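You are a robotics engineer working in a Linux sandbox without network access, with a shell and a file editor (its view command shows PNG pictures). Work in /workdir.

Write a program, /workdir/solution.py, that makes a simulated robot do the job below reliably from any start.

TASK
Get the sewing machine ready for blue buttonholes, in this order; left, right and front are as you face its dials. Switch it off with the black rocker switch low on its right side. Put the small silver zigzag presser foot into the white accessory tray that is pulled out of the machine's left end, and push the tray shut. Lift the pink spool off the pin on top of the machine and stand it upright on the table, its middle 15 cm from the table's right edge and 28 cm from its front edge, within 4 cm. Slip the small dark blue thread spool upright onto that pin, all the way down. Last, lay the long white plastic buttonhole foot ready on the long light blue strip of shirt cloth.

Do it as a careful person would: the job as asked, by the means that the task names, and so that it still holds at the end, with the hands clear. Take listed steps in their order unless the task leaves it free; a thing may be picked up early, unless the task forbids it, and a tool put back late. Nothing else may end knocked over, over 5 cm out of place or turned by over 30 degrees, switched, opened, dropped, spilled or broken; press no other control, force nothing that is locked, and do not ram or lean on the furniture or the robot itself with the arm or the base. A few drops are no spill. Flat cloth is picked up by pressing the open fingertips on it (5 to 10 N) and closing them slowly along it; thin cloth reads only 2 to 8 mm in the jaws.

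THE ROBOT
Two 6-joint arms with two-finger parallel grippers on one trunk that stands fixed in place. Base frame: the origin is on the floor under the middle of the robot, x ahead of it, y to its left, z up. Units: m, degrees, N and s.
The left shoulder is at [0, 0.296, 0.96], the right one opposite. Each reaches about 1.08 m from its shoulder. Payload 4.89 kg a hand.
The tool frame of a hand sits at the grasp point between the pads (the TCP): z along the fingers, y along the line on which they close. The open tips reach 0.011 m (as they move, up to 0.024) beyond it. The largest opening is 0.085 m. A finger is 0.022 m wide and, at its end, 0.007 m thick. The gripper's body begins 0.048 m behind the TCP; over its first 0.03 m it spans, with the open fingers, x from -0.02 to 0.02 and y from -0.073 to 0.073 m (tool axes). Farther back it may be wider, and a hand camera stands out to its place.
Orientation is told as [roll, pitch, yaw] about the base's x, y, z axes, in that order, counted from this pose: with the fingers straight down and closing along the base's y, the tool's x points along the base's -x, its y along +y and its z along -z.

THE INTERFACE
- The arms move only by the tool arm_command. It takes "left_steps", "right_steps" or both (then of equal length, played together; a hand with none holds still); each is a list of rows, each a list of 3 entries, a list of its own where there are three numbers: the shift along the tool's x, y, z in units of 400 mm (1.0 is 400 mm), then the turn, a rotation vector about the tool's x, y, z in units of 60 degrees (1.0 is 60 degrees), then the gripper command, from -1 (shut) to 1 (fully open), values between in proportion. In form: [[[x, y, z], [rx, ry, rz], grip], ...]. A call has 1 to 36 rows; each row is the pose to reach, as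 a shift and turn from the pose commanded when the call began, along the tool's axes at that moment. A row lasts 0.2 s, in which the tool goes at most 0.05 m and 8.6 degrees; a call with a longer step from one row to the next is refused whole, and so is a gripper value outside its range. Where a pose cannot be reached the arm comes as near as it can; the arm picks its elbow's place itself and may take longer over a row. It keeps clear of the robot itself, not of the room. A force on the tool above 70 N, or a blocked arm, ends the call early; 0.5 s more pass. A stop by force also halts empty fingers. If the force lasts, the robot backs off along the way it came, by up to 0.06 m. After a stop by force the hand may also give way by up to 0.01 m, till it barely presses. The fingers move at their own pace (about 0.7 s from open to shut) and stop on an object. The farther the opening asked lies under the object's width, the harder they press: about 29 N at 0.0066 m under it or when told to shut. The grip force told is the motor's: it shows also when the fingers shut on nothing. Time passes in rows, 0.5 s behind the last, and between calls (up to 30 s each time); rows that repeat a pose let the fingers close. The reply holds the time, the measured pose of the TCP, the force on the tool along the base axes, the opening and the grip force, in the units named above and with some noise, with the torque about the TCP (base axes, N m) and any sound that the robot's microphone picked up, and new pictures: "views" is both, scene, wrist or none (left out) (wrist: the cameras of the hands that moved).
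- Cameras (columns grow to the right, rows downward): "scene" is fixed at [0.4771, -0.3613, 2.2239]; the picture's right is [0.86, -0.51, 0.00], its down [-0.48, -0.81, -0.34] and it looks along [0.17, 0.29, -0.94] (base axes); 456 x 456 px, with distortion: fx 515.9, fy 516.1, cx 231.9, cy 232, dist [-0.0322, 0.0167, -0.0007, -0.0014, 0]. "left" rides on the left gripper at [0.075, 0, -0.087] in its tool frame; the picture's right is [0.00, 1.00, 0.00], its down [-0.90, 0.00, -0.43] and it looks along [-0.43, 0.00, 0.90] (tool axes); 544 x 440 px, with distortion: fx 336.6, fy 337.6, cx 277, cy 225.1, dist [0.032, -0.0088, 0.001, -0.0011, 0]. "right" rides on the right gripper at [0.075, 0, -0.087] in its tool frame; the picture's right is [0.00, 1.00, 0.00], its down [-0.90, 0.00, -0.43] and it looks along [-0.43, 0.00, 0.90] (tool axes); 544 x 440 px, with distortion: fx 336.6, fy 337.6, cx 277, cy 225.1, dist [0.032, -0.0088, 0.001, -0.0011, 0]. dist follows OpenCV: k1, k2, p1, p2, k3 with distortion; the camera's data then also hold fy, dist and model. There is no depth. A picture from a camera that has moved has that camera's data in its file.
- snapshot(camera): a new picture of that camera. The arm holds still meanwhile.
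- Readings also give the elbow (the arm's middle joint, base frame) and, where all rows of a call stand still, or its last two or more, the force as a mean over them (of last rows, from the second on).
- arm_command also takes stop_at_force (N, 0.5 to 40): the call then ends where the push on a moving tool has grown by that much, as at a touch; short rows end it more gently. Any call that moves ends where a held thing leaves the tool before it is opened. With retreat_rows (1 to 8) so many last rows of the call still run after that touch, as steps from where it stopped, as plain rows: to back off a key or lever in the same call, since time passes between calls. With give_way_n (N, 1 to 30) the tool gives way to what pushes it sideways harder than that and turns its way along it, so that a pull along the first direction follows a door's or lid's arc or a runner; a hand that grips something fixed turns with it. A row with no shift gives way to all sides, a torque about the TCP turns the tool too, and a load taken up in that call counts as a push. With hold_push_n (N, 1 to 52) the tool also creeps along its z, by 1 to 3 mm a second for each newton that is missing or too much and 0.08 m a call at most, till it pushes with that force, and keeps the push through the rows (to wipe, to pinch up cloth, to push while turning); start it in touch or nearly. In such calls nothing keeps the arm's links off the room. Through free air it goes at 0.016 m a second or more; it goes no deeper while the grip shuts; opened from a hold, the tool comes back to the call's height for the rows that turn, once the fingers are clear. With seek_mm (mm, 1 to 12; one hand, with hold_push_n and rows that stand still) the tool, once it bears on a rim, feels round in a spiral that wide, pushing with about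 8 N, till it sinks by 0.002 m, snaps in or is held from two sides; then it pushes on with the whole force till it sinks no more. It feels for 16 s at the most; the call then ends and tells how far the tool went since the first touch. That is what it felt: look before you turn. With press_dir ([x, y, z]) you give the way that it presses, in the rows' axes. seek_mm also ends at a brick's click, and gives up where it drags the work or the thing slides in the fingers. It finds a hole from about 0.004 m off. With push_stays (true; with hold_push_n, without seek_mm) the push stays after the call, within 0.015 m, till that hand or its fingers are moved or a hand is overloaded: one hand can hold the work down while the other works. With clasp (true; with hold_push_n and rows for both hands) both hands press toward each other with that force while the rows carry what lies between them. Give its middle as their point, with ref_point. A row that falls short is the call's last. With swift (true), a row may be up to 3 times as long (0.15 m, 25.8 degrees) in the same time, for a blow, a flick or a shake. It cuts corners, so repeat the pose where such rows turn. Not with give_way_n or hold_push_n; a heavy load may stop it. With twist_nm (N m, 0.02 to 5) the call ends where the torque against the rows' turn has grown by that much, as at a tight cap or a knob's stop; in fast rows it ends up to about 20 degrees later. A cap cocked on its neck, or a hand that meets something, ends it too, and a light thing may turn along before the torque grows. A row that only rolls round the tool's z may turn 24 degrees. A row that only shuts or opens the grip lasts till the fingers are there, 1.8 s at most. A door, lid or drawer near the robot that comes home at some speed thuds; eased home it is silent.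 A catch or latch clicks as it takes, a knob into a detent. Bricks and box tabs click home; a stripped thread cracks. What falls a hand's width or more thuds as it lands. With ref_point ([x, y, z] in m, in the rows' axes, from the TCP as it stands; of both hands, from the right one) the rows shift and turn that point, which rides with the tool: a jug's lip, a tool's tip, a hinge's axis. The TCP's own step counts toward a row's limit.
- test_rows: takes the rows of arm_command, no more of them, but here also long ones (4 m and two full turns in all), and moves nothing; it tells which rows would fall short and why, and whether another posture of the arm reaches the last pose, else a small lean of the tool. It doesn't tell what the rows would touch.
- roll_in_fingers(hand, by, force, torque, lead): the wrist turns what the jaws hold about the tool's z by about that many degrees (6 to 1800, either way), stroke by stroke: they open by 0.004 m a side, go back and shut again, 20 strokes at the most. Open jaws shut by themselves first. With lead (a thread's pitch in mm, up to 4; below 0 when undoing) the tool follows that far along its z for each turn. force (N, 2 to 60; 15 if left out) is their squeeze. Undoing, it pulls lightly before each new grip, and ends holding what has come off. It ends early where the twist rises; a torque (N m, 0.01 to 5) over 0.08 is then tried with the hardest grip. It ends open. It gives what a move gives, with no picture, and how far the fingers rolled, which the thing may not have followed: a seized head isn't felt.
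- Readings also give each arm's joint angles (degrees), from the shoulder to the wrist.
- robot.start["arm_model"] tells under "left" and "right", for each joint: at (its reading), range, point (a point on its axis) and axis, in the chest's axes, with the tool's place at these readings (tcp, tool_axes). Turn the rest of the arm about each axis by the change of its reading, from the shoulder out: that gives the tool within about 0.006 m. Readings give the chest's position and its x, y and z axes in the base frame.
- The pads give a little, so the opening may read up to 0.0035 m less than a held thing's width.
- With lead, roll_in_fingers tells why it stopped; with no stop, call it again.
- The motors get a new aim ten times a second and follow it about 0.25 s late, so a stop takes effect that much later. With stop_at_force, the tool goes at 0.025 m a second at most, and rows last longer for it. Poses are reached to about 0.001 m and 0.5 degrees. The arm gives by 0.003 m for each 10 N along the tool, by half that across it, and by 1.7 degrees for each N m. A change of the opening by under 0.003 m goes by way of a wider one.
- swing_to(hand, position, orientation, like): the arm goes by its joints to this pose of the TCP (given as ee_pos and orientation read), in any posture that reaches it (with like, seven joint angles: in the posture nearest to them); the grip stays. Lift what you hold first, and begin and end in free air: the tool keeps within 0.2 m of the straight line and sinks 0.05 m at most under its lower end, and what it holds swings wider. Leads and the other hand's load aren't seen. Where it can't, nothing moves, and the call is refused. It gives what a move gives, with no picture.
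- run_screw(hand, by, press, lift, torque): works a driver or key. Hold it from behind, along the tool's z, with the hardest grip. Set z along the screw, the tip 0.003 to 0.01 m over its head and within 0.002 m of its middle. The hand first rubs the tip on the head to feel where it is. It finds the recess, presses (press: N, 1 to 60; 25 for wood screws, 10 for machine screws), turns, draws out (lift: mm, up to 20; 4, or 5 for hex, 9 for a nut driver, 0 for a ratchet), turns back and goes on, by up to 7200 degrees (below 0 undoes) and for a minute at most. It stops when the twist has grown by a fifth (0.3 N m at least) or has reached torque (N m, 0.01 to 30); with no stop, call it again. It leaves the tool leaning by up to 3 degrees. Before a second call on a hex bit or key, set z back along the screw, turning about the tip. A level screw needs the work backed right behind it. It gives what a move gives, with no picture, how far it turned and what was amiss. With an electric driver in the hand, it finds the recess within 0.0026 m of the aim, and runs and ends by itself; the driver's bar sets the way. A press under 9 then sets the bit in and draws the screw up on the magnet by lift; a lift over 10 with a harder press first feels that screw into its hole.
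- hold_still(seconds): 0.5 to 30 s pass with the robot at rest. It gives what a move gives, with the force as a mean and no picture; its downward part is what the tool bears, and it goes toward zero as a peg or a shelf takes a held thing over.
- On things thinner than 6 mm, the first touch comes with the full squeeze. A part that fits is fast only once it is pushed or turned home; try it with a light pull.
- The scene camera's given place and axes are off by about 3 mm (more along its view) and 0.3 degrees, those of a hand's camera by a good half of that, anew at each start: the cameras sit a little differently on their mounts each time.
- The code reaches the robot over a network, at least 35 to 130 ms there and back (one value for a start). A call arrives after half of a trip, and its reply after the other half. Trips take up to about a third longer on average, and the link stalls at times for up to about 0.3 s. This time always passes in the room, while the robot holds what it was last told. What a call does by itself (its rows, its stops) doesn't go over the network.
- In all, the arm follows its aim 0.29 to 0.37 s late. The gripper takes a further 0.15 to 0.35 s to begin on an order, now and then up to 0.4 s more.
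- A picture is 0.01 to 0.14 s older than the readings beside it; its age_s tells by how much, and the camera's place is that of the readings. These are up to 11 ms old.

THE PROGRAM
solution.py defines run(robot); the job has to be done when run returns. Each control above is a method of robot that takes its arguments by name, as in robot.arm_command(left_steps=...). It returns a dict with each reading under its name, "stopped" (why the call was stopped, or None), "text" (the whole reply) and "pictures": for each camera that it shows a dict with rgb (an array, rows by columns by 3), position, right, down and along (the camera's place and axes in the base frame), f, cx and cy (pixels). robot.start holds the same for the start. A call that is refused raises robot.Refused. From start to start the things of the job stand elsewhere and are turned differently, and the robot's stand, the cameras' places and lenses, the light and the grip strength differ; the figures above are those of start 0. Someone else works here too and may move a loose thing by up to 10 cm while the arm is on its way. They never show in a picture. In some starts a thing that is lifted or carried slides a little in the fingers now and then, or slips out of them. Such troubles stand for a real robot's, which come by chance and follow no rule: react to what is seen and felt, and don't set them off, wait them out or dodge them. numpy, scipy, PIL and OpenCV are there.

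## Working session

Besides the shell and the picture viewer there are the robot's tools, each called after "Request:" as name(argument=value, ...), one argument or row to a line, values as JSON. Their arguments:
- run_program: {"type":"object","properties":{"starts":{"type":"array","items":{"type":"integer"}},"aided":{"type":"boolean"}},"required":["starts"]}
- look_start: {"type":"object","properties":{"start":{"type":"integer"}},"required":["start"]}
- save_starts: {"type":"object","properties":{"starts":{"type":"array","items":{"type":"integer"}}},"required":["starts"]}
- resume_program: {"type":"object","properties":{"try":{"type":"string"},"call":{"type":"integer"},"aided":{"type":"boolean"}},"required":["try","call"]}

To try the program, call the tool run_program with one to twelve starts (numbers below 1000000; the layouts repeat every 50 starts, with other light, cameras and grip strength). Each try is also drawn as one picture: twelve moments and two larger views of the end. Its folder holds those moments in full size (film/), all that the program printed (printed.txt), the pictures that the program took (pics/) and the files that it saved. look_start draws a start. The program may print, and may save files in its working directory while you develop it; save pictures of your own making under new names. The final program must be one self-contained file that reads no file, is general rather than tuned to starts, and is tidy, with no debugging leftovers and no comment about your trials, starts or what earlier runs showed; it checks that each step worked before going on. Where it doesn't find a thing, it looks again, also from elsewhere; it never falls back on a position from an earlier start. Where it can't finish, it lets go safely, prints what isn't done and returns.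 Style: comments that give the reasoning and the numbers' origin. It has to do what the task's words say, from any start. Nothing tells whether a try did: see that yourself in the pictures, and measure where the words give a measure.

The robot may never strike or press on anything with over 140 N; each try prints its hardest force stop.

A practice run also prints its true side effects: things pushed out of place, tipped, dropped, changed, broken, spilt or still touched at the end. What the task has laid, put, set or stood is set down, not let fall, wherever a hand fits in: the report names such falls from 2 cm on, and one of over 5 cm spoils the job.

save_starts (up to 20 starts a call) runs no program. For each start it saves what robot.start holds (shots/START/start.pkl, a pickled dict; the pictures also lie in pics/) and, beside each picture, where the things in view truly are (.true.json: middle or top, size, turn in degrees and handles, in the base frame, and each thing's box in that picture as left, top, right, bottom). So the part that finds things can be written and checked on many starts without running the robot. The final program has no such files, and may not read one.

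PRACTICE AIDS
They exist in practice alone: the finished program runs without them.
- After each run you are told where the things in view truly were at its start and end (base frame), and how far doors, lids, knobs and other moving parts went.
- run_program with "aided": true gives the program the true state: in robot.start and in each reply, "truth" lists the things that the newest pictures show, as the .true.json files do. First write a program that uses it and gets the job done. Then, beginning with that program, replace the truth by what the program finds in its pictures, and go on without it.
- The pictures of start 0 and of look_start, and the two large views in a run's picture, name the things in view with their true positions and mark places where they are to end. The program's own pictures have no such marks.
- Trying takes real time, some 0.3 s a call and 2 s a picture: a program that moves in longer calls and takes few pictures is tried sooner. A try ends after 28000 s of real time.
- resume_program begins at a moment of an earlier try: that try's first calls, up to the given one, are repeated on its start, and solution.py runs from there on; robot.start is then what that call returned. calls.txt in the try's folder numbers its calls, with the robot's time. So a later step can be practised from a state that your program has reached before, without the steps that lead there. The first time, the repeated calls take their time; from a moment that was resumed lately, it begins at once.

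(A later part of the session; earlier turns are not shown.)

```bash
cd /workdir; cat src/25_room.py src/30_hand.py
```

```text
# ---------------------------------------------------------------------------------------------
# The workplace
# ---------------------------------------------------------------------------------------------
# The machine's frame has its origin on the floor under the spool pin, x toward the machine's back
# and y to its left. The table's frame lies on the floor under its front right corner, with the
# same directions. So z is the height above the floor in both.

TABLE_Z = 0.76
PIN_SEAT_Z, PIN_TIP_Z = 1.054, 1.114
SWITCH_OFF = vec(-0.046, -0.0765, 0.8115)   # the middle of the rocker's lower half, marked O
TRAY_TRAVEL = 0.1
TRAY_TOP_Z, BIN_FLOOR_Z = 0.845, 0.782
TRAY_SHUT_Y = 0.285                         # the tray's end face
BIN_X, BIN_Y = (-0.062, -0.02), (0.241, 0.335)   # pulled out

SPOOL_RADIUS, SPOOL_HEIGHT = 0.015, 0.054
FLANGE, HOLE_RADIUS = 0.002, 0.0039

MACHINE_BOXES = np.array([
    [-0.085, 0.03, -0.072, 0.222, 0.915, 1.052],        # head
    [-0.085, 0.03, -0.072, 0.205, TABLE_Z, 0.915],      # pillar, needle and presser bar
    [-0.105, -0.08, -0.055, 0.16, 0.855, 1.035],        # dials
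    [-0.089, -0.08, 0.16, 0.215, 0.93, 0.99],           # keys
    [-0.097, 0.03, -0.072, 0.222, TABLE_Z, 0.845],      # bed
    [-0.097, 0.025, 0.2, 0.29, TABLE_Z, 0.78],          # base plate
    [-0.063, 0.023, 0.2, 0.236, TABLE_Z, TRAY_TOP_Z],   # free arm
    [-0.065, 0.02, -0.1, -0.07, 0.955, 1.04],           # hand wheel
    [-0.052, -0.036, -0.04, -0.015, 1.05, 1.075],       # bobbin winder
    [-0.012, 0.06, -0.16, -0.07, 0.4, 0.826],           # leads
    [0.28, 1.0, -2.0, 2.0, 0.0, 3.0],                   # back wall
    [-2.0, 1.0, -2.0, -0.78, 0.0, 3.0],                 # side wall
    [0.03, 0.3, 0.29, 1.5, 1.3, 1.4],                   # shelf
    [0.15, 0.3, 0.42, 0.62, 0.9, 1.3],                  # lamp
    [0.11, 0.3, 0.24, 1.5, TABLE_Z, 0.9],               # thread rack and jars
    [-0.25, 0.3, 0.58, 1.5, TABLE_Z, 0.8],              # other sewing things
])
TRAY_BOXES = np.array([                                 # pulled out
    [-0.092, -0.0625, 0.221, 0.385, TABLE_Z, TRAY_TOP_Z],   # front cover
    [-0.092, 0.018, 0.335, 0.389, TABLE_Z, TRAY_TOP_Z],     # end cap with its grip
    [-0.02, -0.016, 0.236, 0.34, TABLE_Z, 0.806],           # the bin's back wall
])
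PIN_BOX = np.array([[-0.015, 0.015, -0.015, 0.015, PIN_SEAT_Z, PIN_TIP_Z]])
TABLE_BOX = np.array([[-0.56, 0.28, -0.08, 1.6, 0.65, TABLE_Z]])
ROBOT_BOXES = np.array([[-0.15, 0.17, -0.56, 0.56, 0.0, 0.8], [-0.15, 0.02, -0.05, 0.05, 0.8, 2.0]])   # plate, mast
BASE = level_pose(0, 0, 0, 0)


class Room:
    """What the arms have to keep clear of."""

    def __init__(self):
        self.machine = None   # the frames, once they are found
        self.table = None
        self.tray_out = TRAY_TRAVEL
        self.things = {}      # balls (x, y, z, radius) round the loose things, by name

    def boxes(self, ignore=()):
        tray = TRAY_BOXES + (self.tray_out - TRAY_TRAVEL) * vec(0, 0, 1, 1, 0, 0)
        return np.vstack([MACHINE_BOXES] + [box for name, box in (("tray", tray), ("pin", PIN_BOX)) if name not in ignore])

    def gap(self, pads, rest, ignore=()):
        """The least gap between the balls and the room. The pads may come down to the table."""
        if self.machine is None:
            return 1.0
        balls = np.vstack([pads, rest])
        gaps = [box_gaps(balls, self.boxes(ignore), self.machine).min(), box_gaps(rest, TABLE_BOX, self.machine).min(initial=1)]
        gaps += [ball_gaps(balls, thing).min() for name, thing in self.things.items() if name not in ignore]
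        return min(gaps)

    def in_sight(self, eye, points):
        """Which of the points the machine does not hide from `eye`."""
        eye = self.machine.local(eye)
        rays = self.machine.local(points) - eye
        rays[rays == 0] = 1e-9
        clear = np.ones(points.shape[:-1], bool)
        for box in self.boxes():
            low, high = (box[0::2] - eye) / rays, (box[1::2] - eye) / rays
            clear &= np.minimum(low, high).max(axis=-1).clip(min=0) > np.maximum(low, high).min(axis=-1).clip(max=1)
        return clear


# ---------------------------------------------------------------------------------------------
# Moving a hand
# ---------------------------------------------------------------------------------------------

MAX_ROWS, MAX_TURN = 36, 140      # for one call; the turn stays well under a half one
ROW_SHIFT, ROW_TURN = 0.04, 7.0   # a little under the 0.05 m and 8.6 degrees that a row may have
FEEL_SHIFT = 0.0015               # a stop acts 0.3 s late: rows this short overshoot by about 2 mm
TRAVEL_GAP = 0.025
NO_LOAD = np.zeros((0, 4))
CRUISE_Z = TABLE_Z + SPOOL_HEIGHT + 0.006   # nothing loose on the table is taller

# The hand camera in the tool's frame, as the robot's data give it.
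CAMERA_MOUNT = Pose(vec(0.075, 0, -0.0875), turn("y", -25.55) @ turn("z", 90))


def between(a, b, share):
    return Pose(a.p + share * (b.p - a.p), spin(share * rotation_vector(b.R @ a.R.T)) @ a.R)


def angle_between(a, b):
    return np.linalg.norm(rotation_vector(b.R @ a.R.T))


def eased(length):
    """Shares of a way that is `length` full rows long, with a gentle start and end."""
    count = math.ceil(length) + (2 if length > 1.5 else 1)
    speed = np.minimum(np.minimum(np.arange(count) + 0.7, np.arange(count)[::-1] + 0.7), 2.0)
    return np.cumsum(speed) / speed.sum()


def hide_fingers(picture, opening):
    """Each finger shows as its pad and, below that in the picture, its links."""
    tip, half = tip_length(opening), opening / 2
    pad = [(x, half + y, tip + z) for x in (-0.012, 0.012)
           for y, z in ((-0.0005, 0.0005), (0.007, 0.0005), (-0.0005, -0.039), (0.012, -0.025), (0.018, -0.039))]
    links = [(x, half + y, tip + z) for x in (-0.015, 0.02)
             for y, z in ((0.001, -0.039), (0.031, -0.044), (0.05, -0.075), (0, -0.075))]
    for part, side in itertools.product((pad, links), (np.eye(3), MIRROR)):
        picture.hide(part @ side, CAMERA_MOUNT @ picture.mount_error)


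class Hand:
    def __init__(self, robot, side, room):
        self.robot, self.side, self.room = robot, side, room
        self.arm = Arm(robot.start, side)
        self.other = None
        self.grip = 1.0
        self.holding = None            # the name of what it holds,
        self.held = None               # that thing's frame in the tool's,
        self.load = NO_LOAD            # and balls round it
        self.clicked = False           # whether a click was heard in the last move
        self.mount_error = None
        self.open_view = self.developed(robot.start, WIDEST)   # tells what the open fingers hide
        self.read(robot.start)
        self.aim = self.pose           # the pose last commanded, from which the next rows count

    def read(self, reply):
        turned = Rotation.from_euler("xyz", reply[self.side + "_orientation"], degrees=True)
        self.pose = Pose(np.array(reply[self.side + "_ee_pos"], float), turned.as_matrix() @ FINGERS_DOWN)
        self.angles = np.delete(np.array(reply[self.side + "_joint angles"], float), 2)
        self.opening = reply[self.side + "_opening"]
        self.force = np.array(reply[self.side + "_contact_force"], float)

    def hold(self, name, held=None):
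        self.holding, self.held = name, held
        self.load = thing_balls(name, held) if name else NO_LOAD

    # ----- what is free -----

    def balls(self, angles, opening):
        """The balls of the pads (with the load), of the rest of the hand and of the links."""
        pose, links = self.arm.chain(angles)
        pads, rest = gripper_balls(opening)
        pads = np.vstack([pads, self.load])
        return np.c_[pose(pads[:, :3]), pads[:, 3]], np.c_[pose(rest[:, :3]), rest[:, 3]], links

    def gap_at(self, angles, opening=None, ignore=(), cruising=False):
        pads, rest, links = self.balls(angles, self.opening if opening is None else opening)
        balls = np.vstack([pads, rest, links])
        # The upper arm (the links' first five balls) is always near the robot's own plate.
        gaps = [self.room.gap(pads, np.vstack([rest, links]), ignore),
                box_gaps(np.vstack([pads, rest, links[5:]]), ROBOT_BOXES, BASE).min(),
                ball_gaps(np.vstack([pads, rest]), links[:10]).min()]
        if "other arm" not in ignore:
            gaps.append(ball_gaps(balls, np.vstack(self.other.balls(self.other.angles, WIDEST))).min() - 0.02)
        if cruising:
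            gaps.append(np.min(balls[:, 2] - balls[:, 3]) - CRUISE_Z + TRAVEL_GAP)
        return min(gaps)

    def gap(self, poses, opening=None, ignore=()):
        """The least gap over these poses; -1 if one is out of reach."""
        joints = [self.arm.joints(pose) for pose in poses]
        if any(j is None for j in joints) or np.abs(np.diff(joints, axis=0)).max(initial=0) > 90:
            return -1.0
        return min(self.gap_at(j, opening, ignore) for j in joints)

    def effort(self, pose):
        """How far the joints have to turn to get there."""
        return np.abs((self.arm.joints(pose) - self.angles) * [2, 2, 1.5, 1, 1, 0.5]).sum()

    # ----- moves -----

    def rows(self, poses):
        rows, last = [], np.zeros(3)
        for pose in poses:
            turned = rotation_vector(self.aim.R.T @ pose.R)
            # Past half a turn the rotation vector has to grow on, not jump to the opposite way round.
            last = turned - 360 * unit(turned) if np.linalg.norm(turned - last) > 180 else turned
            rows.append([(self.aim.local(pose.p) / 0.4).tolist(), (last / 60).tolist(), self.grip])
        return {self.side + "_steps": rows}

    def play(self, poses, **options):
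        """Go through the poses, one a row. Gives why the robot stopped early, or None."""
        self.clicked = False
        while poses:
            count = min([MAX_ROWS] + [k + 1 for k, pose in enumerate(poses) if angle_between(self.aim, pose) > MAX_TURN])
            part, poses = poses[:count], poses[count:]
            reply = self.robot.arm_command(**self.rows(part), **options)
            self.read(reply)
            short = np.linalg.norm(self.pose.p - part[-1].p) > 0.012
            stopped = reply["stopped"] or ("short of its aim" if short else None)
            # The tool rests up to 2 mm off its aim, differently each time. So the aim is reckoned on
            # and only drawn a little toward the reading, unless a stop has changed it.
            self.aim = between(part[-1], self.pose, 1 if stopped else 0.25)
            self.clicked |= "heard: click" in reply["text"]
            if self.holding and (self.opening < 0.002 or "left the tool" in (stopped or "")):
                name = self.holding
                self.hold(None)
                raise Trouble(f"the {name} slipped out of the fingers")
            if stopped:
                return stopped
        return None

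    def free_move(self, poses):
        stopped = self.play(poses)
        if stopped or np.linalg.norm(self.force) > 20:
            raise Trouble(f"the {self.side} arm met something ({stopped or 'it feels a push'})")

    def line(self, target):
        """Go straight to a pose through free air."""
        length = max(np.linalg.norm(target.p - self.aim.p) / ROW_SHIFT, angle_between(self.aim, target) / ROW_TURN)
        self.free_move([between(self.aim, target, share) for share in eased(length)])

    def settle(self, target, within):
        """Go to a pose and take out what is left of the error. The next move keeps the correction."""
        self.line(target)
        for _ in range(4):
            self.aim = between(self.aim, self.pose, 0.7)
            if np.linalg.norm(target.p - self.pose.p) < within:
                break
            self.line(target)

    def feel(self, target, force, row_shift=FEEL_SHIFT):
        """Go slowly toward a pose. Tells whether a touch of this force ended the move."""
        count = max(2, math.ceil(np.linalg.norm(target.p - self.aim.p) / row_shift))
        stopped = self.play([between(self.aim, target, (k + 1) / count) for k in range(count)], stop_at_force=force)
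        if stopped and "as much as was asked" not in stopped:
            raise Trouble(f"the {self.side} arm met something ({stopped})")
        return stopped is not None

    def seek_down(self):
        """Bear down lightly, feel round for a hole and sink into it."""
        self.play([self.aim] * 3, hold_push_n=4, seek_mm=5, press_dir=(self.aim.R.T @ -UP).tolist())
        self.aim = self.pose

    def open_to(self, opening):
        grip = float(np.clip(2 * opening / WIDEST - 1, -1, 1))
        if grip != self.grip:
            self.grip = grip
            if self.play([self.aim]):   # a stop halts the fingers on their way
                self.play([self.aim])

    def let_go(self, opening):
        self.hold(None)
        self.open_to(opening)

    def route(self, goal):
        """Joint angles from here to `goal` between which straight joint moves are free."""
        here = self.arm.joints(self.aim, spare=0)
        here = self.angles if here is None else here
        there = self.arm.joints(goal)
        if there is None:
            raise Unreachable(f"the {self.side} arm cannot reach there")
        ends = [self.gap_at(j, cruising=True) for j in (here, there)]

        def free(a, b):
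            for j in np.linspace(a, b, math.ceil(np.abs(b - a).max() / 2.5) + 2):
                # Close to a tight end the way can only be as wide as it is there.
                need = min([TRAVEL_GAP] + [gap - 0.003 + 0.0005 * np.abs(j - end).max()
                                           for gap, end in zip(ends, (here, there))])
                if self.gap_at(j, cruising=True) < need:
                    return False
            return True

        def lifted(pose, other):
            """Stations over a pose: straight up, drawn toward the robot, or level with the other end."""
            home = unit((self.arm.shoulder @ self.arm.mirror - pose.p) * [1, 1, 0])
            shifts = [up * UP + back * home for back in (0, 0.1, 0.2) for up in (0, 0.05, 0.12, 0.22) if up or back]
            shifts += [(other.p[2] - pose.p[2] + up) * UP for up in (0, 0.05) if other.p[2] > pose.p[2]]
            return [j for j in (self.arm.joints(pose.shifted(s)) for s in shifts) if j is not None]

        outs = [here] + [j for j in lifted(self.pose, goal) if free(here, j)]
        ins = [there] + [j for j in lifted(goal, self.pose) if free(j, there)]
        ways = sorted((np.array([here, a, b, there]) for a in outs for b in ins),
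                      key=lambda way: np.linalg.norm(np.diff(way, axis=0), axis=1).sum())
        for way in ways:
            if free(way[1], way[2]):
                return way
        raise Unreachable(f"no free way for the {self.side} arm")

    def travel(self, goal):
        """Go to a pose by a free way. It is laid out in joint angles, so that no joint meets its limit."""
        way = self.route(goal)
        fine = np.vstack([np.linspace(a, b, math.ceil(np.abs(b - a).max()) + 1, endpoint=False)
                          for a, b in zip(way, way[1:])] + [way[-1]])
        poses = [self.arm.chain(j)[0] for j in fine]
        rows = np.cumsum([0] + [max(np.linalg.norm(b.p - a.p) / ROW_SHIFT, angle_between(a, b) / ROW_TURN,
                                    np.abs(step).max() / 9, 1e-9)
                                for a, b, step in zip(poses, poses[1:], np.diff(fine, axis=0))])
        at = eased(rows[-1]) * rows[-1]
        poses = [self.arm.chain(j)[0] for j in np.column_stack([np.interp(at, rows, c) for c in fine.T])]
        if "fall short" in self.robot.test_rows(**self.rows(poses[::math.ceil(len(poses) / MAX_ROWS)]))["text"]:
            raise Unreachable(f"the {self.side} arm cannot follow the way")
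        self.free_move(poses)

    def carry_low(self, goals):
        """Go to one of the goals, and give it. If there is a free way close over the table, straight
        or with one bend, take that: what slips from so low comes to no harm."""
        bends = [np.zeros(3)] + [r * heading(a) for r in (0.05, 0.1) for a in range(0, 360, 45)]
        need = min(0.012, self.gap([self.aim]) - 0.002)
        for bend, goal, early in itertools.product(bends, goals, (0.5, 0.0, 1.0)):
            turned = (self.arm.joints(goal) - self.angles) @ vec(1, 0, 0, 0, 0, -1) * np.linalg.det(self.arm.mirror)
            middle = Pose((self.aim.p + goal.p) / 2 + bend, turn("z", early * turned) @ self.aim.R)
            way = [between(a, b, share) for a, b in ((self.aim, middle), (middle, goal)) for share in np.linspace(0, 1, 15)]
            if all(self.gap(pair) > need for pair in zip(way, way[1:])):
                self.line(middle)
                self.line(goal)
                return goal
        self.line(self.aim.raised(CRUISE_Z - TABLE_Z))
        self.travel(goals[0].raised(CRUISE_Z - TABLE_Z))
        self.line(goals[0])
        return goals[0]

    def park(self):
        """Wait high up, in front of the own shoulder and turned a little outward."""
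        for pan in (-20, -8, 5):
            angles = vec(pan, -20, 95, 75, 90, pan)
            if self.gap_at(angles, ignore=("other arm",)) > 0.05:
                break
        if np.abs(angles - self.angles).max() > 3:
            self.travel(self.arm.chain(angles)[0])

    # ----- the camera -----

    def developed(self, reply, opening):
        picture = Picture(reply["pictures"][self.side], self.mount_error)
        hide_fingers(picture, opening)
        return picture

    def picture(self):
        """A new picture. The first that shows the open fingers clearly also tells how the camera sits."""
        reply = self.robot.snapshot(camera=self.side)
        if self.mount_error is None and self.opening > WIDEST - 0.002:
            self.mount_error = find_mount_error(Picture(reply["pictures"][self.side]))
        return self.developed(reply, self.opening)

    def viewpoint(self, points, distance, toward):
        """A free pose that shows the points, above the fingers in the picture if it can be, from
        about the direction `toward`."""
        options = []
        for tilt, azimuth, roll, off in itertools.product(range(-20, 81, 10), range(-90, 91, 15), (0, 180), (14, 22)):
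            axes = tool_axes(tilt, azimuth, roll)
            sight = turn("y", -off)[:, 2]
            error = math.degrees(math.acos(np.clip(-axes @ sight @ toward, -1, 1)))
            pose = putting(CAMERA_MOUNT.p + distance * sight, points.mean(axis=0), axes)
            if error < 30 and self.arm.joints(pose, spare=0.015) is not None:
                camera = pose @ CAMERA_MOUNT
                shown = self.open_view.shows(points, camera) & self.room.in_sight(camera.p, points)
                # A degree off the direction weighs as much as 15 degrees of joint travel or 1 % hidden.
                options.append((15 * error + self.effort(pose) - 1500 * shown.mean(), len(options), pose))
        for _, _, pose in sorted(options):
            if self.gap_at(self.arm.joints(pose), WIDEST, cruising=True) > TRAVEL_GAP:
                return pose
        raise Unreachable(f"the {self.side} hand finds no place to look from")

    def look(self, points, distance, toward=UP):
        self.open_to(WIDEST)
        self.travel(self.viewpoint(np.reshape(points, (-1, 3)), distance, toward))
        return self.picture()
```

```bash
cd /workdir; cat src/40_machine.py src/42_parts.py src/44_spools.py src/45_things.py
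```

```text
# ---------------------------------------------------------------------------------------------
# Seeing the hand camera's mount, the machine and the table
# ---------------------------------------------------------------------------------------------

def finger_edges():
    """Edges of the wide open fingers in the tool's frame, measured in the hand cameras' pictures."""
    edges = []
    for s in (-1, 1):
        edges += [edge((-0.011, s * 0.04274, -0.025), (-0.011, s * 0.04274, 0.004), (0, -s, 0), 10),
                  edge((-0.011, s * 0.0435, -0.0262), (-0.011, s * 0.0455, -0.0262), (0, 0, -1), 4),
                  edge((0.011, s * 0.0447, -0.0264), (0.011, s * 0.0477, -0.0264), (0, 0, 1), 4),
                  edge((0.011, s * 0.0441, -0.025), (0.011, s * 0.0441, 0.004), (0, s, 0), 10),
                  edge((0.011, s * 0.04926, -0.025), (0.011, s * 0.04926, -0.001), (0, -s, 0), 10),
                  edge((-0.006, s * 0.0427, 0.011), (0.005, s * 0.0427, 0.011), (0, -s, 0), 6),
                  edge((0.009, s * 0.0433, 0.0104), (0.009, s * 0.0445, 0.0104), (0, 0, 1), 4)]
    return np.concatenate(edges)


def find_mount_error(picture):
    """How the camera sits off its given place (by up to 4 mm), told by where the open fingers show."""
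    edges = finger_edges()

    def error(values):
        return Pose(values[:3], spin(values[3:]))

    def outline(values):
        return picture.pixels(edges, CAMERA_MOUNT @ error(values))

    # The fingers are about 0.1 m from the camera, where 4 mm make 14 pixels.
    shifts = [vec(x, y, 0, 0, 0, 0) for x, y in itertools.product(np.arange(-0.0048, 0.005, 0.0006), repeat=2)]
    start = max(shifts, key=lambda values: step_across(picture.shade, outline(values), 1.5).clip(max=2).sum())
    fit = fit_outline([(picture.shade, 0.5, outline)], start, [0.001, 0.001, 0.002, 0.15, 0.15, 0.15], [5, 3, 2], 0.6)
    return error(fit.values) if fit.support > 0.6 else None


# The outline of the purple L round the dials, in the machine's frame.
PANEL_X = -0.081
PANEL_EDGES = np.concatenate([
    edge((PANEL_X, 0.115, 1.0395), (PANEL_X, -0.05, 1.0395), (0, 0, 1), 24),
    edge((PANEL_X, 0.1235, 0.985), (PANEL_X, 0.1235, 1.031), (0, 1, 0), 10),
    edge((PANEL_X, 0.115, 0.9755), (PANEL_X, 0.032, 0.9755), (0, 0, -1), 12),
    edge((PANEL_X, 0.0174, 0.897), (PANEL_X, 0.0174, 0.962), (0, 1, 0), 12),
    edge((PANEL_X, 0.009, 0.8876), (PANEL_X, -0.05, 0.8876), (0, 0, -1), 10),
    edge((PANEL_X, -0.0585, 0.897), (PANEL_X, -0.0585, 1.031), (0, -1, 0), 22)])


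def find_machine(pictures):
    """The machine's frame, from pictures that show its front."""
    # Search all that the arms could reach for purple just inside the L and white just outside it.
    # The white dials and lettering inside begin 6 mm from its edge.
    at, outward = PANEL_EDGES[::2, 0], unit(PANEL_EDGES[::2, 2] - PANEL_EDGES[::2, 0])
    probes = np.stack([at - 0.003 * outward, at + 0.01 * outward])
    places = np.array(list(itertools.product(np.arange(0.55, 1.2, 0.006), np.arange(-0.5, 0.5, 0.006), [0])))
    purples = [cv2.GaussianBlur(picture.purple().astype(np.float32), (0, 0), 1.5) for picture in pictures]
    best = (0, None)
    for yaw in range(-24, 25, 8):
        points = places[:, None, None] + probes @ turn("z", yaw).T
        score = 0
        for picture, purple in zip(pictures, purples):
            found = nearest(purple, picture.pixels(points)).mean(axis=2)
            score = score + found[:, 0] - found[:, 1]
        if score.max() > best[0]:
            best = (score.max(), level_pose(*places[score.argmax()], yaw))
    return fit_machine(pictures, best[1], [8, 5, 3, 2]) if best[0] > 0.25 else None


def fit_machine(pictures, guess, reaches):
    def frame(values):
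        return level_pose(values[0], values[1], 0, values[2])

    views = []
    for picture in pictures:
        shown = PANEL_EDGES[picture.shows(guess(PANEL_EDGES[:, 0]))]
        if len(shown):
            views.append((picture.shade, 0.8, lambda values, p=picture, e=shown: p.pixels(frame(values)(e))))
    fit = fit_outline(views, [*guess.p[:2], guess.yaw], [0.01, 0.01, 5], reaches)
    return frame(fit.values) if fit.support > 0.6 else None


class Colours:
    """Masks of the things' colours. They are judged against the table's wood in the same picture,
    which takes out the camera's brightness and colour cast."""

    def __init__(self, picture, machine):
        pixels = picture.pixels(machine(grid(np.arange(-0.5, -0.1, 0.01), np.arange(-0.06, 0.6, 0.01), TABLE_Z)))
        pixels = pixels[nearest(picture.free, pixels) > 0]
        if len(pixels) < 10:
            raise Trouble("the table is not in the picture")
        # The wood is the darker part of what shows there.
        greys = sample(picture.grey, pixels)
        pixels = pixels[greys <= 1.5 * np.percentile(greys, 20)]
        blue, red = picture.ratio(2, 0), picture.ratio(0, 1)
        self.light = picture.grey / np.median(sample(picture.grey, pixels))
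        bluer, redder = blue - np.median(sample(blue, pixels)), red - np.median(sample(red, pixels))
        # Against the wood, the cloth reads 0.5 to 0.65 bluer and white plastic under 0.35; white
        # that is clipped reads as no colour at all.
        self.cloth = (bluer > 0.4) & (blue > 0.04) & (self.light > 1.7)
        self.white = (self.light > 2.0) & ~self.cloth & (redder < 0.25)


def find_table(pictures, machine):
    """The table's frame, from pictures taken at different places over it.

    An edge is a straight step in brightness that falls on the same line at the table's height in
    two pictures; the floor's joints and shadows lie deeper and do not."""
    bare = [picture.free & ~cv2.dilate(np.uint8(Colours(picture, machine).cloth), np.ones((9, 9))) for picture in pictures]

    def strongest(axis, offsets, spans):
        best = (0.0, None)
        for yaw in np.arange(-4, 4.1, 0.5):
            frame = machine @ level_pose(0, 0, TABLE_Z, yaw)
            points = frame(offsets[:, None, None] * np.eye(3)[axis] + spans[:, None] * np.eye(3)[1 - axis])
            steps = []
            for picture, usable in zip(pictures, bare):
                pixels = picture.pixels(points)
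                shade = np.ma.array(sample(picture.shade, pixels), mask=nearest(usable, pixels) == 0)
                step = shade[4:] - shade[:-4]
                # The median passes over whatever lies along a part of the line; 18 cm of it must show.
                steps.append(np.abs(np.ma.median(step, axis=1).filled(0)) * (step.count(axis=1) >= 18))
            second = np.sort(steps, axis=0)[-2]
            if second.max() > best[0]:
                best = (second.max(), frame.R[:, axis], frame(offsets[second.argmax() + 2] * np.eye(3)[axis]))
        return best

    # The machine stands at the table's back and near its right end. The robot's own plate is about
    # as high as the table, so the search begins 4 cm ahead of that.
    nearest_x = max(-0.7, ROBOT_BOXES[0, 1] + 0.04 - machine.p[0])
    front = strongest(0, np.arange(nearest_x, -0.25, 0.001), np.arange(-0.05, 0.5, 0.01))
    right = strongest(1, np.arange(-0.3, 0.0, 0.001), np.arange(-0.45, -0.1, 0.01))
    if min(front[0], right[0]) < 0.3:
        return None
    x, y = np.linalg.solve([front[1][:2], right[1][:2]], [front[1] @ front[2], right[1] @ right[2]])
    return level_pose(x, y, 0, azimuth_of(front[1]))
# ---------------------------------------------------------------------------------------------
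# Seeing the rocker and the tray
# ---------------------------------------------------------------------------------------------

def find_rocker(picture, machine):
    """The place of the rocker's O and whether the machine is on, from a slanted view; or None."""
    step = 0.00025
    backs, ups = np.arange(-0.016, 0.016, step), np.arange(-0.016, 0.028, step)
    points = machine(SWITCH_OFF + grid(backs, ups)[..., [0, 2, 1]])
    face = np.float32(sample(picture.shade, picture.pixels(points)))
    # The white marks' strokes are under 3 mm wide, so an opening that wide leaves the bare rocker.
    bare = cv2.morphologyEx(face, cv2.MORPH_OPEN, disc(7))
    black = cv2.erode(np.uint8(bare < (bare.min() + np.percentile(bare, 80)) / 2), disc(3))
    marks = (face - bare) * black
    _, _, stats, centres = cv2.connectedComponentsWithStats(np.uint8(marks > 0.5 * marks.max()))
    largest = 1 + np.argsort(stats[1:, cv2.CC_STAT_AREA])[-2:]
    if len(largest) < 2:
        return None
    (o_up, o_back), (i_up, i_back) = sorted(step * centres[largest], key=lambda centre: centre[0])
    if not 0.009 < i_up - o_up < 0.016:   # the marks are 12.5 mm apart
        return None
    # Seen from the front, the half that stands out of the wall seems to lie farther back.
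    return machine(SWITCH_OFF + vec(backs[0] + o_back, 0, ups[0] + o_up)), o_back > i_back


# The upper edges of the tray's end cap that show against the table, with the tray shut.
TRAY_END_EDGE = edge((-0.08, TRAY_SHUT_Y, 0.843), (0.01, TRAY_SHUT_Y, 0.843), (0, -1, 0), 19)
TRAY_BACK_EDGE = edge((0.019, 0.247, 0.843), (0.019, 0.278, 0.843), (-1, 0, 0), 10)


def find_tray(picture, machine):
    """How far the tray's end lies back (x) and out (y) of its shut place, seen from above; or None."""
    def outline(values):
        return picture.pixels(machine(np.vstack([TRAY_END_EDGE, TRAY_BACK_EDGE]) + [*values, 0]))

    def evidence(out):
        samples = outline([0, out])[:len(TRAY_END_EDGE)]
        return np.median(step_across(picture.shade, samples, 2) * nearest(picture.free, samples[:, 0]))

    out = max(np.arange(-0.01, TRAY_TRAVEL + 0.015, 0.0005), key=evidence)
    fit = fit_outline([(picture.shade, 1.0, outline)], [0, out], [0.002, 0.002], [5, 3], 1.5)
    return fit.values if fit.support > 0.5 else None


def bin_change(before, after, machine):
    """The area of the tray's bin (m2) that looks different in two pictures from one place."""
    step = 0.0005
    points = machine(grid(np.arange(*BIN_X, step), np.arange(*BIN_Y, step), BIN_FLOOR_Z + 0.01))
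    a, b = (np.float32(np.log(sample(p.grey, p.pixels(points)) + 8)) for p in (before, after))
    # A shift of a pixel is no change: compare with the range of the neighbourhood.
    b -= np.median(b - a)
    change = np.maximum(b - cv2.dilate(a, disc(2)), cv2.erode(a, disc(2)) - b)
    changed = cv2.morphologyEx(np.uint8(change > 0.15), cv2.MORPH_CLOSE, disc(4))
    return cv2.morphologyEx(changed, cv2.MORPH_OPEN, disc(4)).sum() * step ** 2


# ---------------------------------------------------------------------------------------------
# Seeing a spool
# ---------------------------------------------------------------------------------------------
# A spool's frame lies in the middle of its underside, with z along its axis.

PINK, BLUE = "pink spool", "blue spool"
THREAD_RADIUS = {PINK: 0.0138, BLUE: 0.0124}


def spool_balls(spool):
    centres = np.vstack([rim(0.0075, z, range(0, 360, 60))[:, 0] for z in (0.007, 0.02, 0.034, 0.047)])
    return np.c_[spool(centres), np.full(len(centres), 0.009)]


def thread_tint(picture, name):
    """A channel that is high on this spool's thread and about zero on white and grey."""
    return picture.ratio(0, 1) if name == PINK else picture.ratio(2, 0)


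def flange_edges(facing):
    """The top flange and its hole. Of the flange's rim the upper edge shows on the far side, and
    the lower one on the side `facing` the camera."""
    angles = np.arange(0, 360, 10)
    flange = rim(SPOOL_RADIUS, SPOOL_HEIGHT - FLANGE / 2, angles)
    flange[..., 2] -= 0.3 * FLANGE * np.cos(np.radians(angles - facing))[:, None]
    return np.vstack([flange, rim(HOLE_RADIUS, SPOOL_HEIGHT, angles[::2], False)])


def fit_flange(picture, guess, spread, reaches=(4, 2)):
    """A spool's frame from its top flange alone; it keeps the axis of `guess`. None if none is there."""
    edges = guess(flange_edges(azimuth_of(guess.local(picture.camera.p))))
    edges = edges[picture.shows(edges[:, 0])]
    if len(edges) < 36:
        return None
    fit = fit_outline([(picture.shade, 0.5, lambda shift: picture.pixels(edges + shift))], np.zeros(3), spread, reaches)
    return guess.shifted(fit.values) if fit.support > 0.55 else None


def seek_flange(picture, guess, within):
    """A spool's frame, where its top may lie some way to the side of the guess."""
    edges = guess(flange_edges(azimuth_of(guess.local(picture.camera.p))))
    steps = np.arange(-within, within + 1e-6, 0.0007)
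    shifts = grid(steps, steps).reshape(-1, 3) @ guess.R.T
    shift = max(shifts, key=lambda s: step_across(picture.shade, picture.pixels(edges + s), 2.5).clip(max=3).sum())
    return fit_flange(picture, guess.shifted(shift), [0.004] * 3, (8, 4, 2))


def fit_held_spool(picture, guess, name):
    """The frame of a spool between the fingers, where it may have slid and turned; or None.

    The flange gives the top. The place where the thread ends on the lower flange gives the axis."""
    guess = seek_flange(picture, guess, 0.012)
    if guess is None:
        return None
    facing = azimuth_of(guess.local(picture.camera.p))
    flange, thread = flange_edges(facing), rim(THREAD_RADIUS[name], FLANGE, facing + np.linspace(-55, 55, 23))
    tint, top = thread_tint(picture, name), SPOOL_HEIGHT * UP

    def frame(values):
        axes = guess.R @ spin([*values[3:], 0])
        return Pose(guess(top) + values[:3] - axes @ top, axes)

    across = heading(facing + 90)[:2]
    start = max((np.r_[0, 0, 0, angle * across] for angle in np.arange(-20, 20.1, 0.5)),
                key=lambda values: np.median(step_across(tint, picture.pixels(frame(values)(thread)), 2.5)))
    fit = fit_outline([(picture.shade, 0.5, lambda values: picture.pixels(frame(values)(flange))),
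                       (tint, 0.08, lambda values: picture.pixels(frame(values)(thread)))],
                      start, [0.003, 0.003, 0.003, 5, 5], [6, 3, 2])
    return frame(fit.values) if fit.support > 0.55 else None


def spool_name(picture, spool):
    """Which spool this is, by the thread on its side against its white flange; None if that does not show."""
    facing = azimuth_of(spool.local(picture.camera.p))
    side = picture.pixels(spool([rim(0.012, z, facing + vec(-30, 0, 30))[:, 0] for z in np.arange(0.005, 0.04, 0.005)]))
    white = picture.pixels(spool(rim(0.009, SPOOL_HEIGHT, range(0, 360, 20))[:, 0]))
    # The pink reads about 0.8 over the white and the blue 0.7; wood stays under 0.25.
    for name in THREAD_RADIUS:
        tint = thread_tint(picture, name)
        if np.percentile(sample(tint, side), 75) - np.median(sample(tint, white)) > 0.38:
            return name
    return None


# ---------------------------------------------------------------------------------------------
# Seeing the loose things on the table
# ---------------------------------------------------------------------------------------------
# A foot's frame lies on the table under its middle, with x along it. Its parts are rectangles
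# (x from, x to, y from, y to) in millimetres, measured on rectified pictures of it.

ZIGZAG, BUTTONHOLE, CLOTH = "zigzag foot", "buttonhole foot", "cloth"
BODY = {ZIGZAG: [(-15.5, 15.5, -8, 8)],
        BUTTONHOLE: [(-53.5, 53.5, 7, 10.4), (-53.5, 53.5, -10.4, -7),    # the rails
                     (-53.5, -21, -7, 7), (17, 53.5, -7, 7),              # between them, beside the window
                     (-72, -53.5, -8, 8),                                 # the button guide
                     (-31, -25, -14.5, -10), (-9, -4, -14.5, -10)]}       # two tabs on one rail
CLOTH_SIZE = vec(0.24, 0.09)


def foot_balls(foot, name):
    """Balls in the foot's corners and along its sides."""
    points = [(x, y, 3) for x0, x1, y0, y1 in BODY[name] for y in {min(y0 + 3, y1 - 3), max(y0 + 3, y1 - 3)}
              for x in np.linspace(x0 + 3, x1 - 3, math.ceil((x1 - x0) / 7))]
    return np.c_[foot(np.array(points) / 1000), np.full(len(points), 0.004)]


def thing_balls(name, frame):
    return foot_balls(frame, name) if name in BODY else spool_balls(frame)


def stencil(body, margin):
    """A mask with one pixel a millimetre, indexed by x and y, with the thing's middle at its centre."""
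    half = math.ceil(np.abs(body).max() + margin) + 2
    x, y = np.ogrid[-half:half + 1, -half:half + 1]
    return np.clip(sum(np.clip(np.minimum(x - x0, x1 - x) + 0.5, 0, 1) * np.clip(np.minimum(y - y0, y1 - y) + 0.5, 0, 1)
                       for x0, x1, y0, y1 in body), 0, 1).astype(np.float32)


def matches(feature, mask, margin, yaws, count):
    """Where a map is high under a mask and low in a margin round it: the best (x, y, yaw), in map
    pixels and degrees."""
    border = cv2.dilate(mask, disc(margin)) - mask
    kernel = mask / mask.sum() - border / border.sum()
    centre = (len(mask) // 2,) * 2
    scores = np.array([cv2.filter2D(feature, -1, cv2.warpAffine(kernel, cv2.getRotationMatrix2D(centre, yaw, 1), mask.shape),
                                    borderType=cv2.BORDER_CONSTANT) for yaw in yaws])
    best, found = scores.max(axis=0), []
    for _ in range(count):
        x, y = np.unravel_index(best.argmax(), best.shape)
        found.append((x, y, yaws[scores[:, x, y].argmax()]))
        cv2.circle(best, (int(y), int(x)), 15, -1, -1)
    return found


class TableView:
    """The frames of the loose things that one picture shows on the table, by name, in `things`."""

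    def __init__(self, picture, room, names):
        self.picture, self.room = picture, room
        self.colours = Colours(picture, room.machine)
        # Maps have one pixel a millimetre, and reach from the table's edges to beside the machine.
        self.points = room.table(grid(np.arange(600) / 1000, np.arange(650) / 1000, TABLE_Z))
        self.things = self.find_upright_spools()
        for name, find in ((CLOTH, self.find_cloth), (BUTTONHOLE, self.find_buttonhole_foot), (ZIGZAG, self.find_zigzag_foot)):
            self.things[name] = find() if name in names else None
            self.things = {name: frame for name, frame in self.things.items() if name in names and frame is not None}

    def map(self, channel, height):
        """The channel as it would look from straight above if all lay at this height."""
        points = self.points + height * UP
        fine = self.picture.focal[0] * 0.001 / (self.picture.camera.p[2] - TABLE_Z)
        pixels = self.picture.pixels(points).astype(np.float32)
        shown = cv2.remap(self.picture.free, pixels, None, cv2.INTER_NEAREST)
        shown &= cv2.resize(np.uint8(self.room.in_sight(self.picture.camera.p, points[2::5, 2::5])), shown.shape[::-1])
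        return cv2.remap(cv2.GaussianBlur(np.float32(channel), (0, 0), 0.45 * max(fine, 1)), pixels, None, cv2.INTER_LINEAR) * shown

    def frame(self, x, y, yaw):
        return self.room.table @ level_pose(x / 1000, y / 1000, TABLE_Z, yaw)

    def mean(self, feature, frame, part):
        """The mean of a map over a rectangle of a thing's frame."""
        x0, x1, y0, y1 = part
        points = frame(grid(np.arange(x0, x1 + 0.1), np.arange(y0, y1 + 0.1)) / 1000)
        return nearest(feature, self.room.table.local(points)[..., 1::-1] * 1000).mean()

    def refined(self, feature, mask, margin, x, y, yaw):
        """The best match to the degree, close to a rough one."""
        half = len(mask) // 2 + 4
        patch = cv2.getRectSubPix(feature, (2 * half + 1,) * 2, (float(y), float(x)))
        dx, dy, yaw = matches(patch, mask, margin, np.arange(yaw - 10, yaw + 10.1), 1)[0]
        return self.frame(x + dx - half, y + dy - half, yaw)

    def find_upright_spools(self):
        """A white disc with a dark hole at the spool's height, and thread of one colour below it."""
        picture = self.picture
        white = self.map(self.colours.white, SPOOL_HEIGHT)
        radius = np.hypot(*np.ogrid[-22:23, -22:23]) / 1000
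        spools = {}
        for x, y, _ in matches(white, np.float32((radius > HOLE_RADIUS) & (radius < SPOOL_RADIUS)), 4, [0], 4):
            spool = fit_flange(picture, self.frame(x, y, 0), [0.003, 0.003, 1e-5])
            if spool is not None:
                spools.setdefault(spool_name(picture, spool), spool)
                picture.hide(spool([rim(SPOOL_RADIUS + 0.002, z, range(0, 360, 30))[:, 0] for z in (0, SPOOL_HEIGHT)]))
        return spools

    def find_cloth(self):
        """The box round the light blue, if it has the strip's size. The strip's sides wave by 1 cm."""
        cloth = cv2.morphologyEx(np.uint8(self.map(self.colours.cloth, 0.001) > 0.5), cv2.MORPH_OPEN, disc(4))
        _, labels, stats, _ = cv2.connectedComponentsWithStats(cloth)
        pieces = np.flatnonzero(stats[:, cv2.CC_STAT_AREA] > 2000)[1:]   # the foot may cut it in two
        if not len(pieces):
            return None
        centre, size, angle = cv2.minAreaRect(np.float32(np.argwhere(np.isin(labels, pieces))))
        if np.abs(vec(max(size), min(size)) / 1000 - CLOTH_SIZE).max() > 0.03:
            return None
        return self.frame(*centre, angle + 90 * (size[0] < size[1]))

    def find_buttonhole_foot(self):
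        white = self.map(self.colours.white, 0.004)
        mask = stencil(BODY[BUTTONHOLE], 6)
        for found in matches(white, mask, 6, np.arange(0, 360, 6), 3):
            foot = self.refined(white, mask, 6, *found)
            solid = min(self.mean(white, foot, part) for part in ((-70, -55, -6, 6), (-50, -24, -8, 8), (20, 51, -8, 8)))
            beside = max(self.mean(white, foot, part) for part in ((-50, 50, 15, 18), (0, 50, -18, -15), (-14, 10, -2, 2)))
            if solid > 0.55 and beside < 0.4:
                return foot
        return None

    def find_zigzag_foot(self):
        return None
```

```bash
cd /workdir; sed -n 1,300p src/50_job.py
```

```text
# ---------------------------------------------------------------------------------------------
# The job
# ---------------------------------------------------------------------------------------------

TRIES = 5                      # for each step
HOVER = 0.07                   # the last look at a foot is taken from this far above the grip
TOUCH = 2.5                    # N, about four times the force reading's noise
PINK_PLACE = vec(0.28, 0.15, TABLE_Z)   # in the table's frame, as the task gives it

# A foot is taken from straight above, across its width: (width, places along it that are free of
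# tabs with the best first, where its middle is to lie along the tool's x). The zigzag foot is to
# stick out to the camera's side, so that the hand stays clear of the tray's high front cover.
FOOT_GRIPS = {ZIGZAG: (0.016, [0.0], 0.005), BUTTONHOLE: (0.0208, [0.011, 0.025, 0.04, -0.0425], 0.0)}
FOOT_PLAY = 0.014              # the fingers open by this much more than a foot's width
SPOOL_OPENING = 0.046          # 8 mm of play on each side of a flange
SPOOL_TILTS = (52, 56, 60)


def spool_grip(spool, azimuth, tilt):
    """A spool is taken above its middle with slanted fingers. The steeper they are, the better they
    clear what lies on the table; from a tilt of 50 degrees on, the camera sees both the top and the
    lower end of the spool, and the flatter they are, the farther the arm reaches at the pin."""
    return putting(vec(0, 0, 0.01), spool.p + 0.036 * UP, tool_axes(tilt, azimuth, 180))


def before(grip):
    """Where the hand waits above a spool's grip."""
    return grip.raised(0.06).backed(0.03)


def lean(frame):
    return math.degrees(math.acos(np.clip(frame.R[2, 2], -1, 1)))


def upright(hand, place, share=1.0):
    """The tool pose that brings the held spool's underside to `place` and takes its lean out."""
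    spool = hand.pose @ hand.held
    axis = unit(np.cross(spool.R[:, 2], UP) + 1e-12)
    return putting(hand.held.p, place, spin(share * lean(spool) * axis) @ hand.pose.R)


def distance(a, b):
    return np.linalg.norm((a - b)[:2])


def best(options, score, least=-math.inf):
    """The option with the highest score, if that is over `least`; else None."""
    scores = [score(option) for option in options]
    return options[np.argmax(scores)] if len(scores) and max(scores) > least else None


class Job:
    def __init__(self, robot):
        self.room = Room()
        self.left, self.right = Hand(robot, "left", self.room), Hand(robot, "right", self.room)
        self.left.other, self.right.other = self.right, self.left
        self.on_table = {ZIGZAG, BUTTONHOLE, BLUE, CLOTH}
        self.seen = {}          # the frames of loose things, where they were last seen
        self.empty_tray = None  # what look_at_tray gave before the zigzag foot was fetched
        self.spool_tilt = None  # of the fingers on a spool; the reach at the pin sets it

    def use(self, hand):
        hand.other.park()
        return hand

    # ----- looking -----

    def note(self, picture):
        """Take down where the picture shows the loose things, and give these."""
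        things = TableView(picture, self.room, self.on_table).things
        for name, frame in things.items():
            self.place(name, frame)
        return things

    def place(self, name, frame):
        self.seen[name] = frame
        if name != CLOTH:
            self.room.things[name] = thing_balls(name, frame)

    def find(self, hand, name):
        """Look for a thing where it was last seen, and then all over this end of the table."""
        reach, far = (0.13, 0.42) if name == CLOTH else (0.07, 0.3)
        places = [self.seen[name].p] if name in self.seen else []
        places += [self.room.table([x, y, TABLE_Z]) for x, y in
                   ((0.27, 0.3), (0.27, 0.12), (0.1, 0.2), (0.15, 0.45), (0.38, 0.48))]
        # A spool's thread shows only in a slanted view, and the lamp's glare moves with the view.
        slants = [unit(vec(-0.5, 0, 1)), UP] if name in THREAD_RADIUS else [UP, unit(vec(-0.5, 0, 1))]
        for place, slant in [(places[0], slant) for slant in slants] + [(p, s) for s in slants for p in places[1:]]:
            try:
                things = self.note(hand.look(place + rim(reach, 0, range(0, 360, 30))[:, 0], far, self.room.machine.R @ slant))
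            except Unreachable:
                continue
            if name in things:
                return things[name]
        raise Trouble(f"the {name} is nowhere to be seen on the table")

    def survey(self):
        """Find the machine, the table's edges and what lies about."""
        room, pictures = self.room, []
        # Nothing is known yet, so the hands stay at their start height, far over the table.
        for azimuth in (0, 30, -30):
            for hand, y in ((self.left, 0.28), (self.right, -0.24)):
                hand.travel(Pose(vec(0.45, y, 1.28), tool_axes(35, azimuth)))
                pictures.append(hand.picture())
            room.machine = find_machine(pictures[-2:])
            if room.machine is not None:
                break
        else:
            raise Trouble("the sewing machine is nowhere to be seen")
        hand = self.use(self.right)
        close = hand.look(room.machine(PANEL_EDGES[::6, 0]), 0.38, room.machine.R @ unit(vec(-1, 0, 1)))
        room.machine = fit_machine([close], room.machine, [8, 5, 3, 2]) or room.machine
        pictures = []
        corner = room.machine(grid(np.linspace(-0.55, -0.15, 5), np.linspace(-0.11, 0.25, 5), TABLE_Z))
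        for far, slant in ((0.5, (0, -0.2)), (0.46, (0.1, 0.25)), (0.56, (-0.2, 0)), (0.42, (0.2, -0.3))):
            pictures.append(hand.look(corner, far, room.machine.R @ unit(vec(*slant, 1))))
            room.table = find_table(pictures, room.machine) if len(pictures) > 1 else None
            if room.table is not None:
                break
        else:
            raise Trouble("the table's edges are not to be seen")
        for picture in pictures:
            self.note(picture)

    # ----- the switch -----

    def switch_off(self):
        """Press the rocker's O with one corner of the shut fingers, which leaves the I half free."""
        hand, machine = self.use(self.right), self.room.machine
        corner, inward = vec(-FINGER_HALF_WIDTH, FINGER_THICKNESS, tip_length(0)), machine.R[:, 1]
        press = best([putting(corner, machine(SWITCH_OFF), machine.R @ tool_axes(45, azimuth)) for azimuth in (50, 60, 70)],
                     lambda pose: min(0.004, hand.gap([pose.backed(0.05), pose.backed(0.012)], 0)), 0)
        if press is None:
            raise Trouble("the switch is out of reach")
        hand.open_to(WIDEST)
        hand.travel(press.backed(0.08))
        rocker = find_rocker(hand.picture(), machine)
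        if rocker is None:
            rocker = find_rocker(hand.look(machine(SWITCH_OFF - [0, 0.03, 0]), 0.2, machine.R @ unit(vec(-1, -1, 0.7))), machine)
            hand.travel(press.backed(0.08))
        if rocker is None:
            raise Trouble("the switch is not to be seen")
        mark, on = rocker
        if on:
            press = putting(corner, mark - 0.001 * machine.R[:, 0] - 0.003 * UP, press.R)   # low, for leverage
            hand.open_to(0)
            hand.settle(press.shifted(-0.012 * inward), 0.0012)
            hand.feel(press.shifted(0.008 * inward), 8, 0.001)   # it rocks over at about 4 N, after 3 mm
            clicked = hand.clicked
            hand.line(press.shifted(-0.02 * inward))
            hand.line(press.backed(0.08))
            hand.open_to(WIDEST)
            rocker = find_rocker(hand.picture(), machine)
            if rocker[1] if rocker else not clicked:
                raise Trouble("the switch has not rocked over")

    # ----- the feet -----

    def foot_grip(self, hand, name, foot):
        """The best free pose for taking a foot, with the open tips on the table; or None."""
        width, places, offset = FOOT_GRIPS[name]
        tips = vec(offset, 0, tip_length(width + FOOT_PLAY))
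        options = [(putting(tips, foot([along, 0, 0]), tool_axes(0, foot.yaw + flip)), rank)
                   for rank, along in enumerate(places) for flip in (0, 180)]

        def score(option):
            pose, rank = option
            gap = min(hand.gap([pose, pose.raised(0.035)], width + FOOT_PLAY, (name, "other arm")),
                      hand.gap([pose.raised(HOVER)], WIDEST, (name, "other arm")))
            return -1 if gap < 0.002 else 1 + min(gap, 0.008) - 0.001 * rank - 1e-6 * hand.effort(pose)

        option = best(options, score, 0)
        return option and option[0]

    def drag_clear(self, hand, name, foot):
        """Draw a foot out with a fingertip on its back, to where there is room for the hand."""
        width, places, _ = FOOT_GRIPS[name]
        spot = foot([0.025 if name == BUTTONHOLE else 0, 0, 0.006])
        presses = [putting(vec(0.008, 0, tip_length(0)), spot, tool_axes(20, azimuth)) for azimuth in (0, -30, 30, -60, 60)]
        for length, azimuth in itertools.product((0.03, 0.05, 0.08), (180, 150, -150, 120, -120, 90, -90, 60, -60, 0)):
            shift = length * self.room.machine.R @ heading(azimuth)
            way = [share * shift for share in np.linspace(0, 1, round(length / 0.005) + 1)]
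            gaps = [self.room.gap(foot_balls(foot.shifted(step), name), NO_LOAD, (name,)) for step in way]
            if min(gaps) < min(gaps[0] - 0.001, 0.005) or gaps[-1] < 0.02 or not self.foot_grip(hand, name, foot.shifted(shift)):
                continue
            press = best(presses, lambda pose: min(0.01, hand.gap([pose.backed(0.09), pose, pose.shifted(shift)], 0, (name,))), 0.002)
            if press is not None:
                break
        else:
            raise Trouble(f"there is no room to take the {name}")
        hand.travel(press.backed(0.09))
        seen = self.note(hand.picture()).get(name)
        if seen is None or distance(seen.p, foot.p) > 0.004:
            return
        hand.open_to(0)
        hand.line(press.raised(0.01))
        hand.feel(press.raised(-0.008), TOUCH, 0.001)
        pressed = hand.aim.raised(-0.001)   # the arm's give makes about 3 N of this millimetre
        hand.free_move([pressed.shifted(step) for step in way])
        hand.line(hand.aim.backed(0.09))
        self.place(name, foot.shifted(shift))

    def take_foot(self, hand, name):
        """Grip a foot, with the tips on the table."""
        width, foot = FOOT_GRIPS[name][0], None
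        for _ in range(2 * TRIES):
            foot = foot or self.find(hand, name)
            grip = self.foot_grip(hand, name, foot)
            if grip is None:
                self.drag_clear(hand, name, foot)
                foot = None
                continue
            # It may have been moved meanwhile: go on only if it is seen again from right above it.
            hand.travel(grip.raised(HOVER))
            foot = self.note(hand.picture()).get(name)
            aimed, grip = grip, foot and self.foot_grip(hand, name, foot)
            if grip and distance(grip.p, aimed.p) < 0.015 and angle_between(grip, aimed) < 20:
                break
        else:
            raise Trouble(f"the {name} is not where it was seen")
        hand.open_to(width + FOOT_PLAY)
        hand.settle(grip.raised(0.015), 0.0012)
        if not hand.feel(grip.raised(-0.008), TOUCH) or hand.pose.p[2] > grip.p[2] + 0.003:
            raise Trouble(f"the fingertips did not come down beside the {name}")
        # The tips stay on the table, as the zigzag foot's sole is only 2 mm thick. A light grip
        # first lets the foot turn into line.
        hand.open_to(width - 0.004)
        hand.open_to(0)
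        if not 0.4 * width < hand.opening < width + 0.003:
            raise Trouble(f"the fingers missed the {name}")
        hand.hold(name, grip.inverse() @ foot)
        self.room.things.pop(name)

    def lay_foot(self, hand, end):
        """From close above it, bring the tool down to `end` and leave the held foot there."""
        name, foot = hand.holding, end @ hand.held
        hand.feel(end.raised(-0.008), TOUCH)
        if hand.pose.p[2] > end.p[2] + 0.004:   # one end hangs down: let the table turn it level
            hand.feel(end.raised(-0.008), 2 * TOUCH)
        hand.line(hand.aim.raised(0.001))
        hand.let_go(FOOT_GRIPS[name][0] + FOOT_PLAY)
        hand.line(end.raised(HOVER))
        self.place(name, foot)

    def look_at_tray(self):
        """A picture from above the tray, the place it was taken from, and where it shows the tray's end."""
        hand, machine = self.use(self.left), self.room.machine
        end = TRAY_SHUT_Y + self.room.tray_out
        points = machine(grid(np.linspace(-0.08, 0.02, 4), np.linspace(max(end - 0.12, 0.25), end + 0.02, 5), TRAY_TOP_Z + 0.003))
        for far, slant in ((0.19, (0, 0)), (0.25, (-0.15, 0.1)), (0.3, (-0.3, 0.2))):
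            picture = hand.look(points, far, machine.R @ unit(vec(*slant, 1)))
            tray = find_tray(picture, machine)
            if tray is not None:
                self.room.tray_out = tray[1]
                return picture, hand.aim, machine.shifted(machine.R @ vec(tray[0], tray[1] - TRAY_TRAVEL, 0))
        raise Trouble("the tray is not to be seen")

    def stow_zigzag_foot(self):
        hand = self.use(self.left)
        if self.empty_tray is None:
            self.empty_tray = self.look_at_tray()
        elif self.foot_in_tray():
            return
        if self.room.tray_out < TRAY_TRAVEL - 0.015:
            raise Trouble("the tray is not pulled out")
        tray = self.empty_tray[2]
        self.take_foot(hand, ZIGZAG)
        held = hand.held
        hand.line(hand.aim.raised(HOVER))
        # The hand fits only between the machine's head and the tray's end cap, closing along the tray
        # and nearly upright; it leans back as little as the reach asks for.
        over, down = TRAY_TOP_Z + 0.02, BIN_FLOOR_Z + 0.02

        def at(x, tilt, z):
            return putting(held.p, tray([x, 0.303, z]), tray.R @ tool_axes(tilt, 0))

        def score(option):
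            gap = hand.gap([at(*option, z) for z in (over, TRAY_TOP_Z - 0.02, down + 0.003)], hand.opening + 0.005)
            return min(gap, 0.002) - 1e-5 * option[1] - 0.01 * abs(option[0] - np.mean(BIN_X))

        option = best(list(itertools.product((-0.043, -0.041, -0.039, -0.037), range(0, 19, 3))), score, -0.005)
        if option is None:
            raise Trouble("the tray is out of reach")
        hand.travel(at(*option, over))
        hand.settle(at(*option, over), 0.001)
        hand.feel(at(*option, BIN_FLOOR_Z - 0.003), 3, 0.002)
        if hand.pose(held.p)[2] > down + 0.004:
            raise Trouble("the zigzag foot did not go down into the tray")
        hand.line(hand.aim.raised(0.001))
        hand.let_go(hand.opening + 0.006)
        hand.line(at(*option, over))
        if not self.foot_in_tray():
            raise Trouble("the zigzag foot does not show in the tray")

    def foot_in_tray(self):
        empty, viewpoint, tray = self.empty_tray
        self.left.travel(viewpoint)
        self.left.open_to(WIDEST)
        # The foot covers 5 cm2, of which some may be hidden or as grey as the bin.
        if bin_change(empty, self.left.picture(), tray) > 1e-4:
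```

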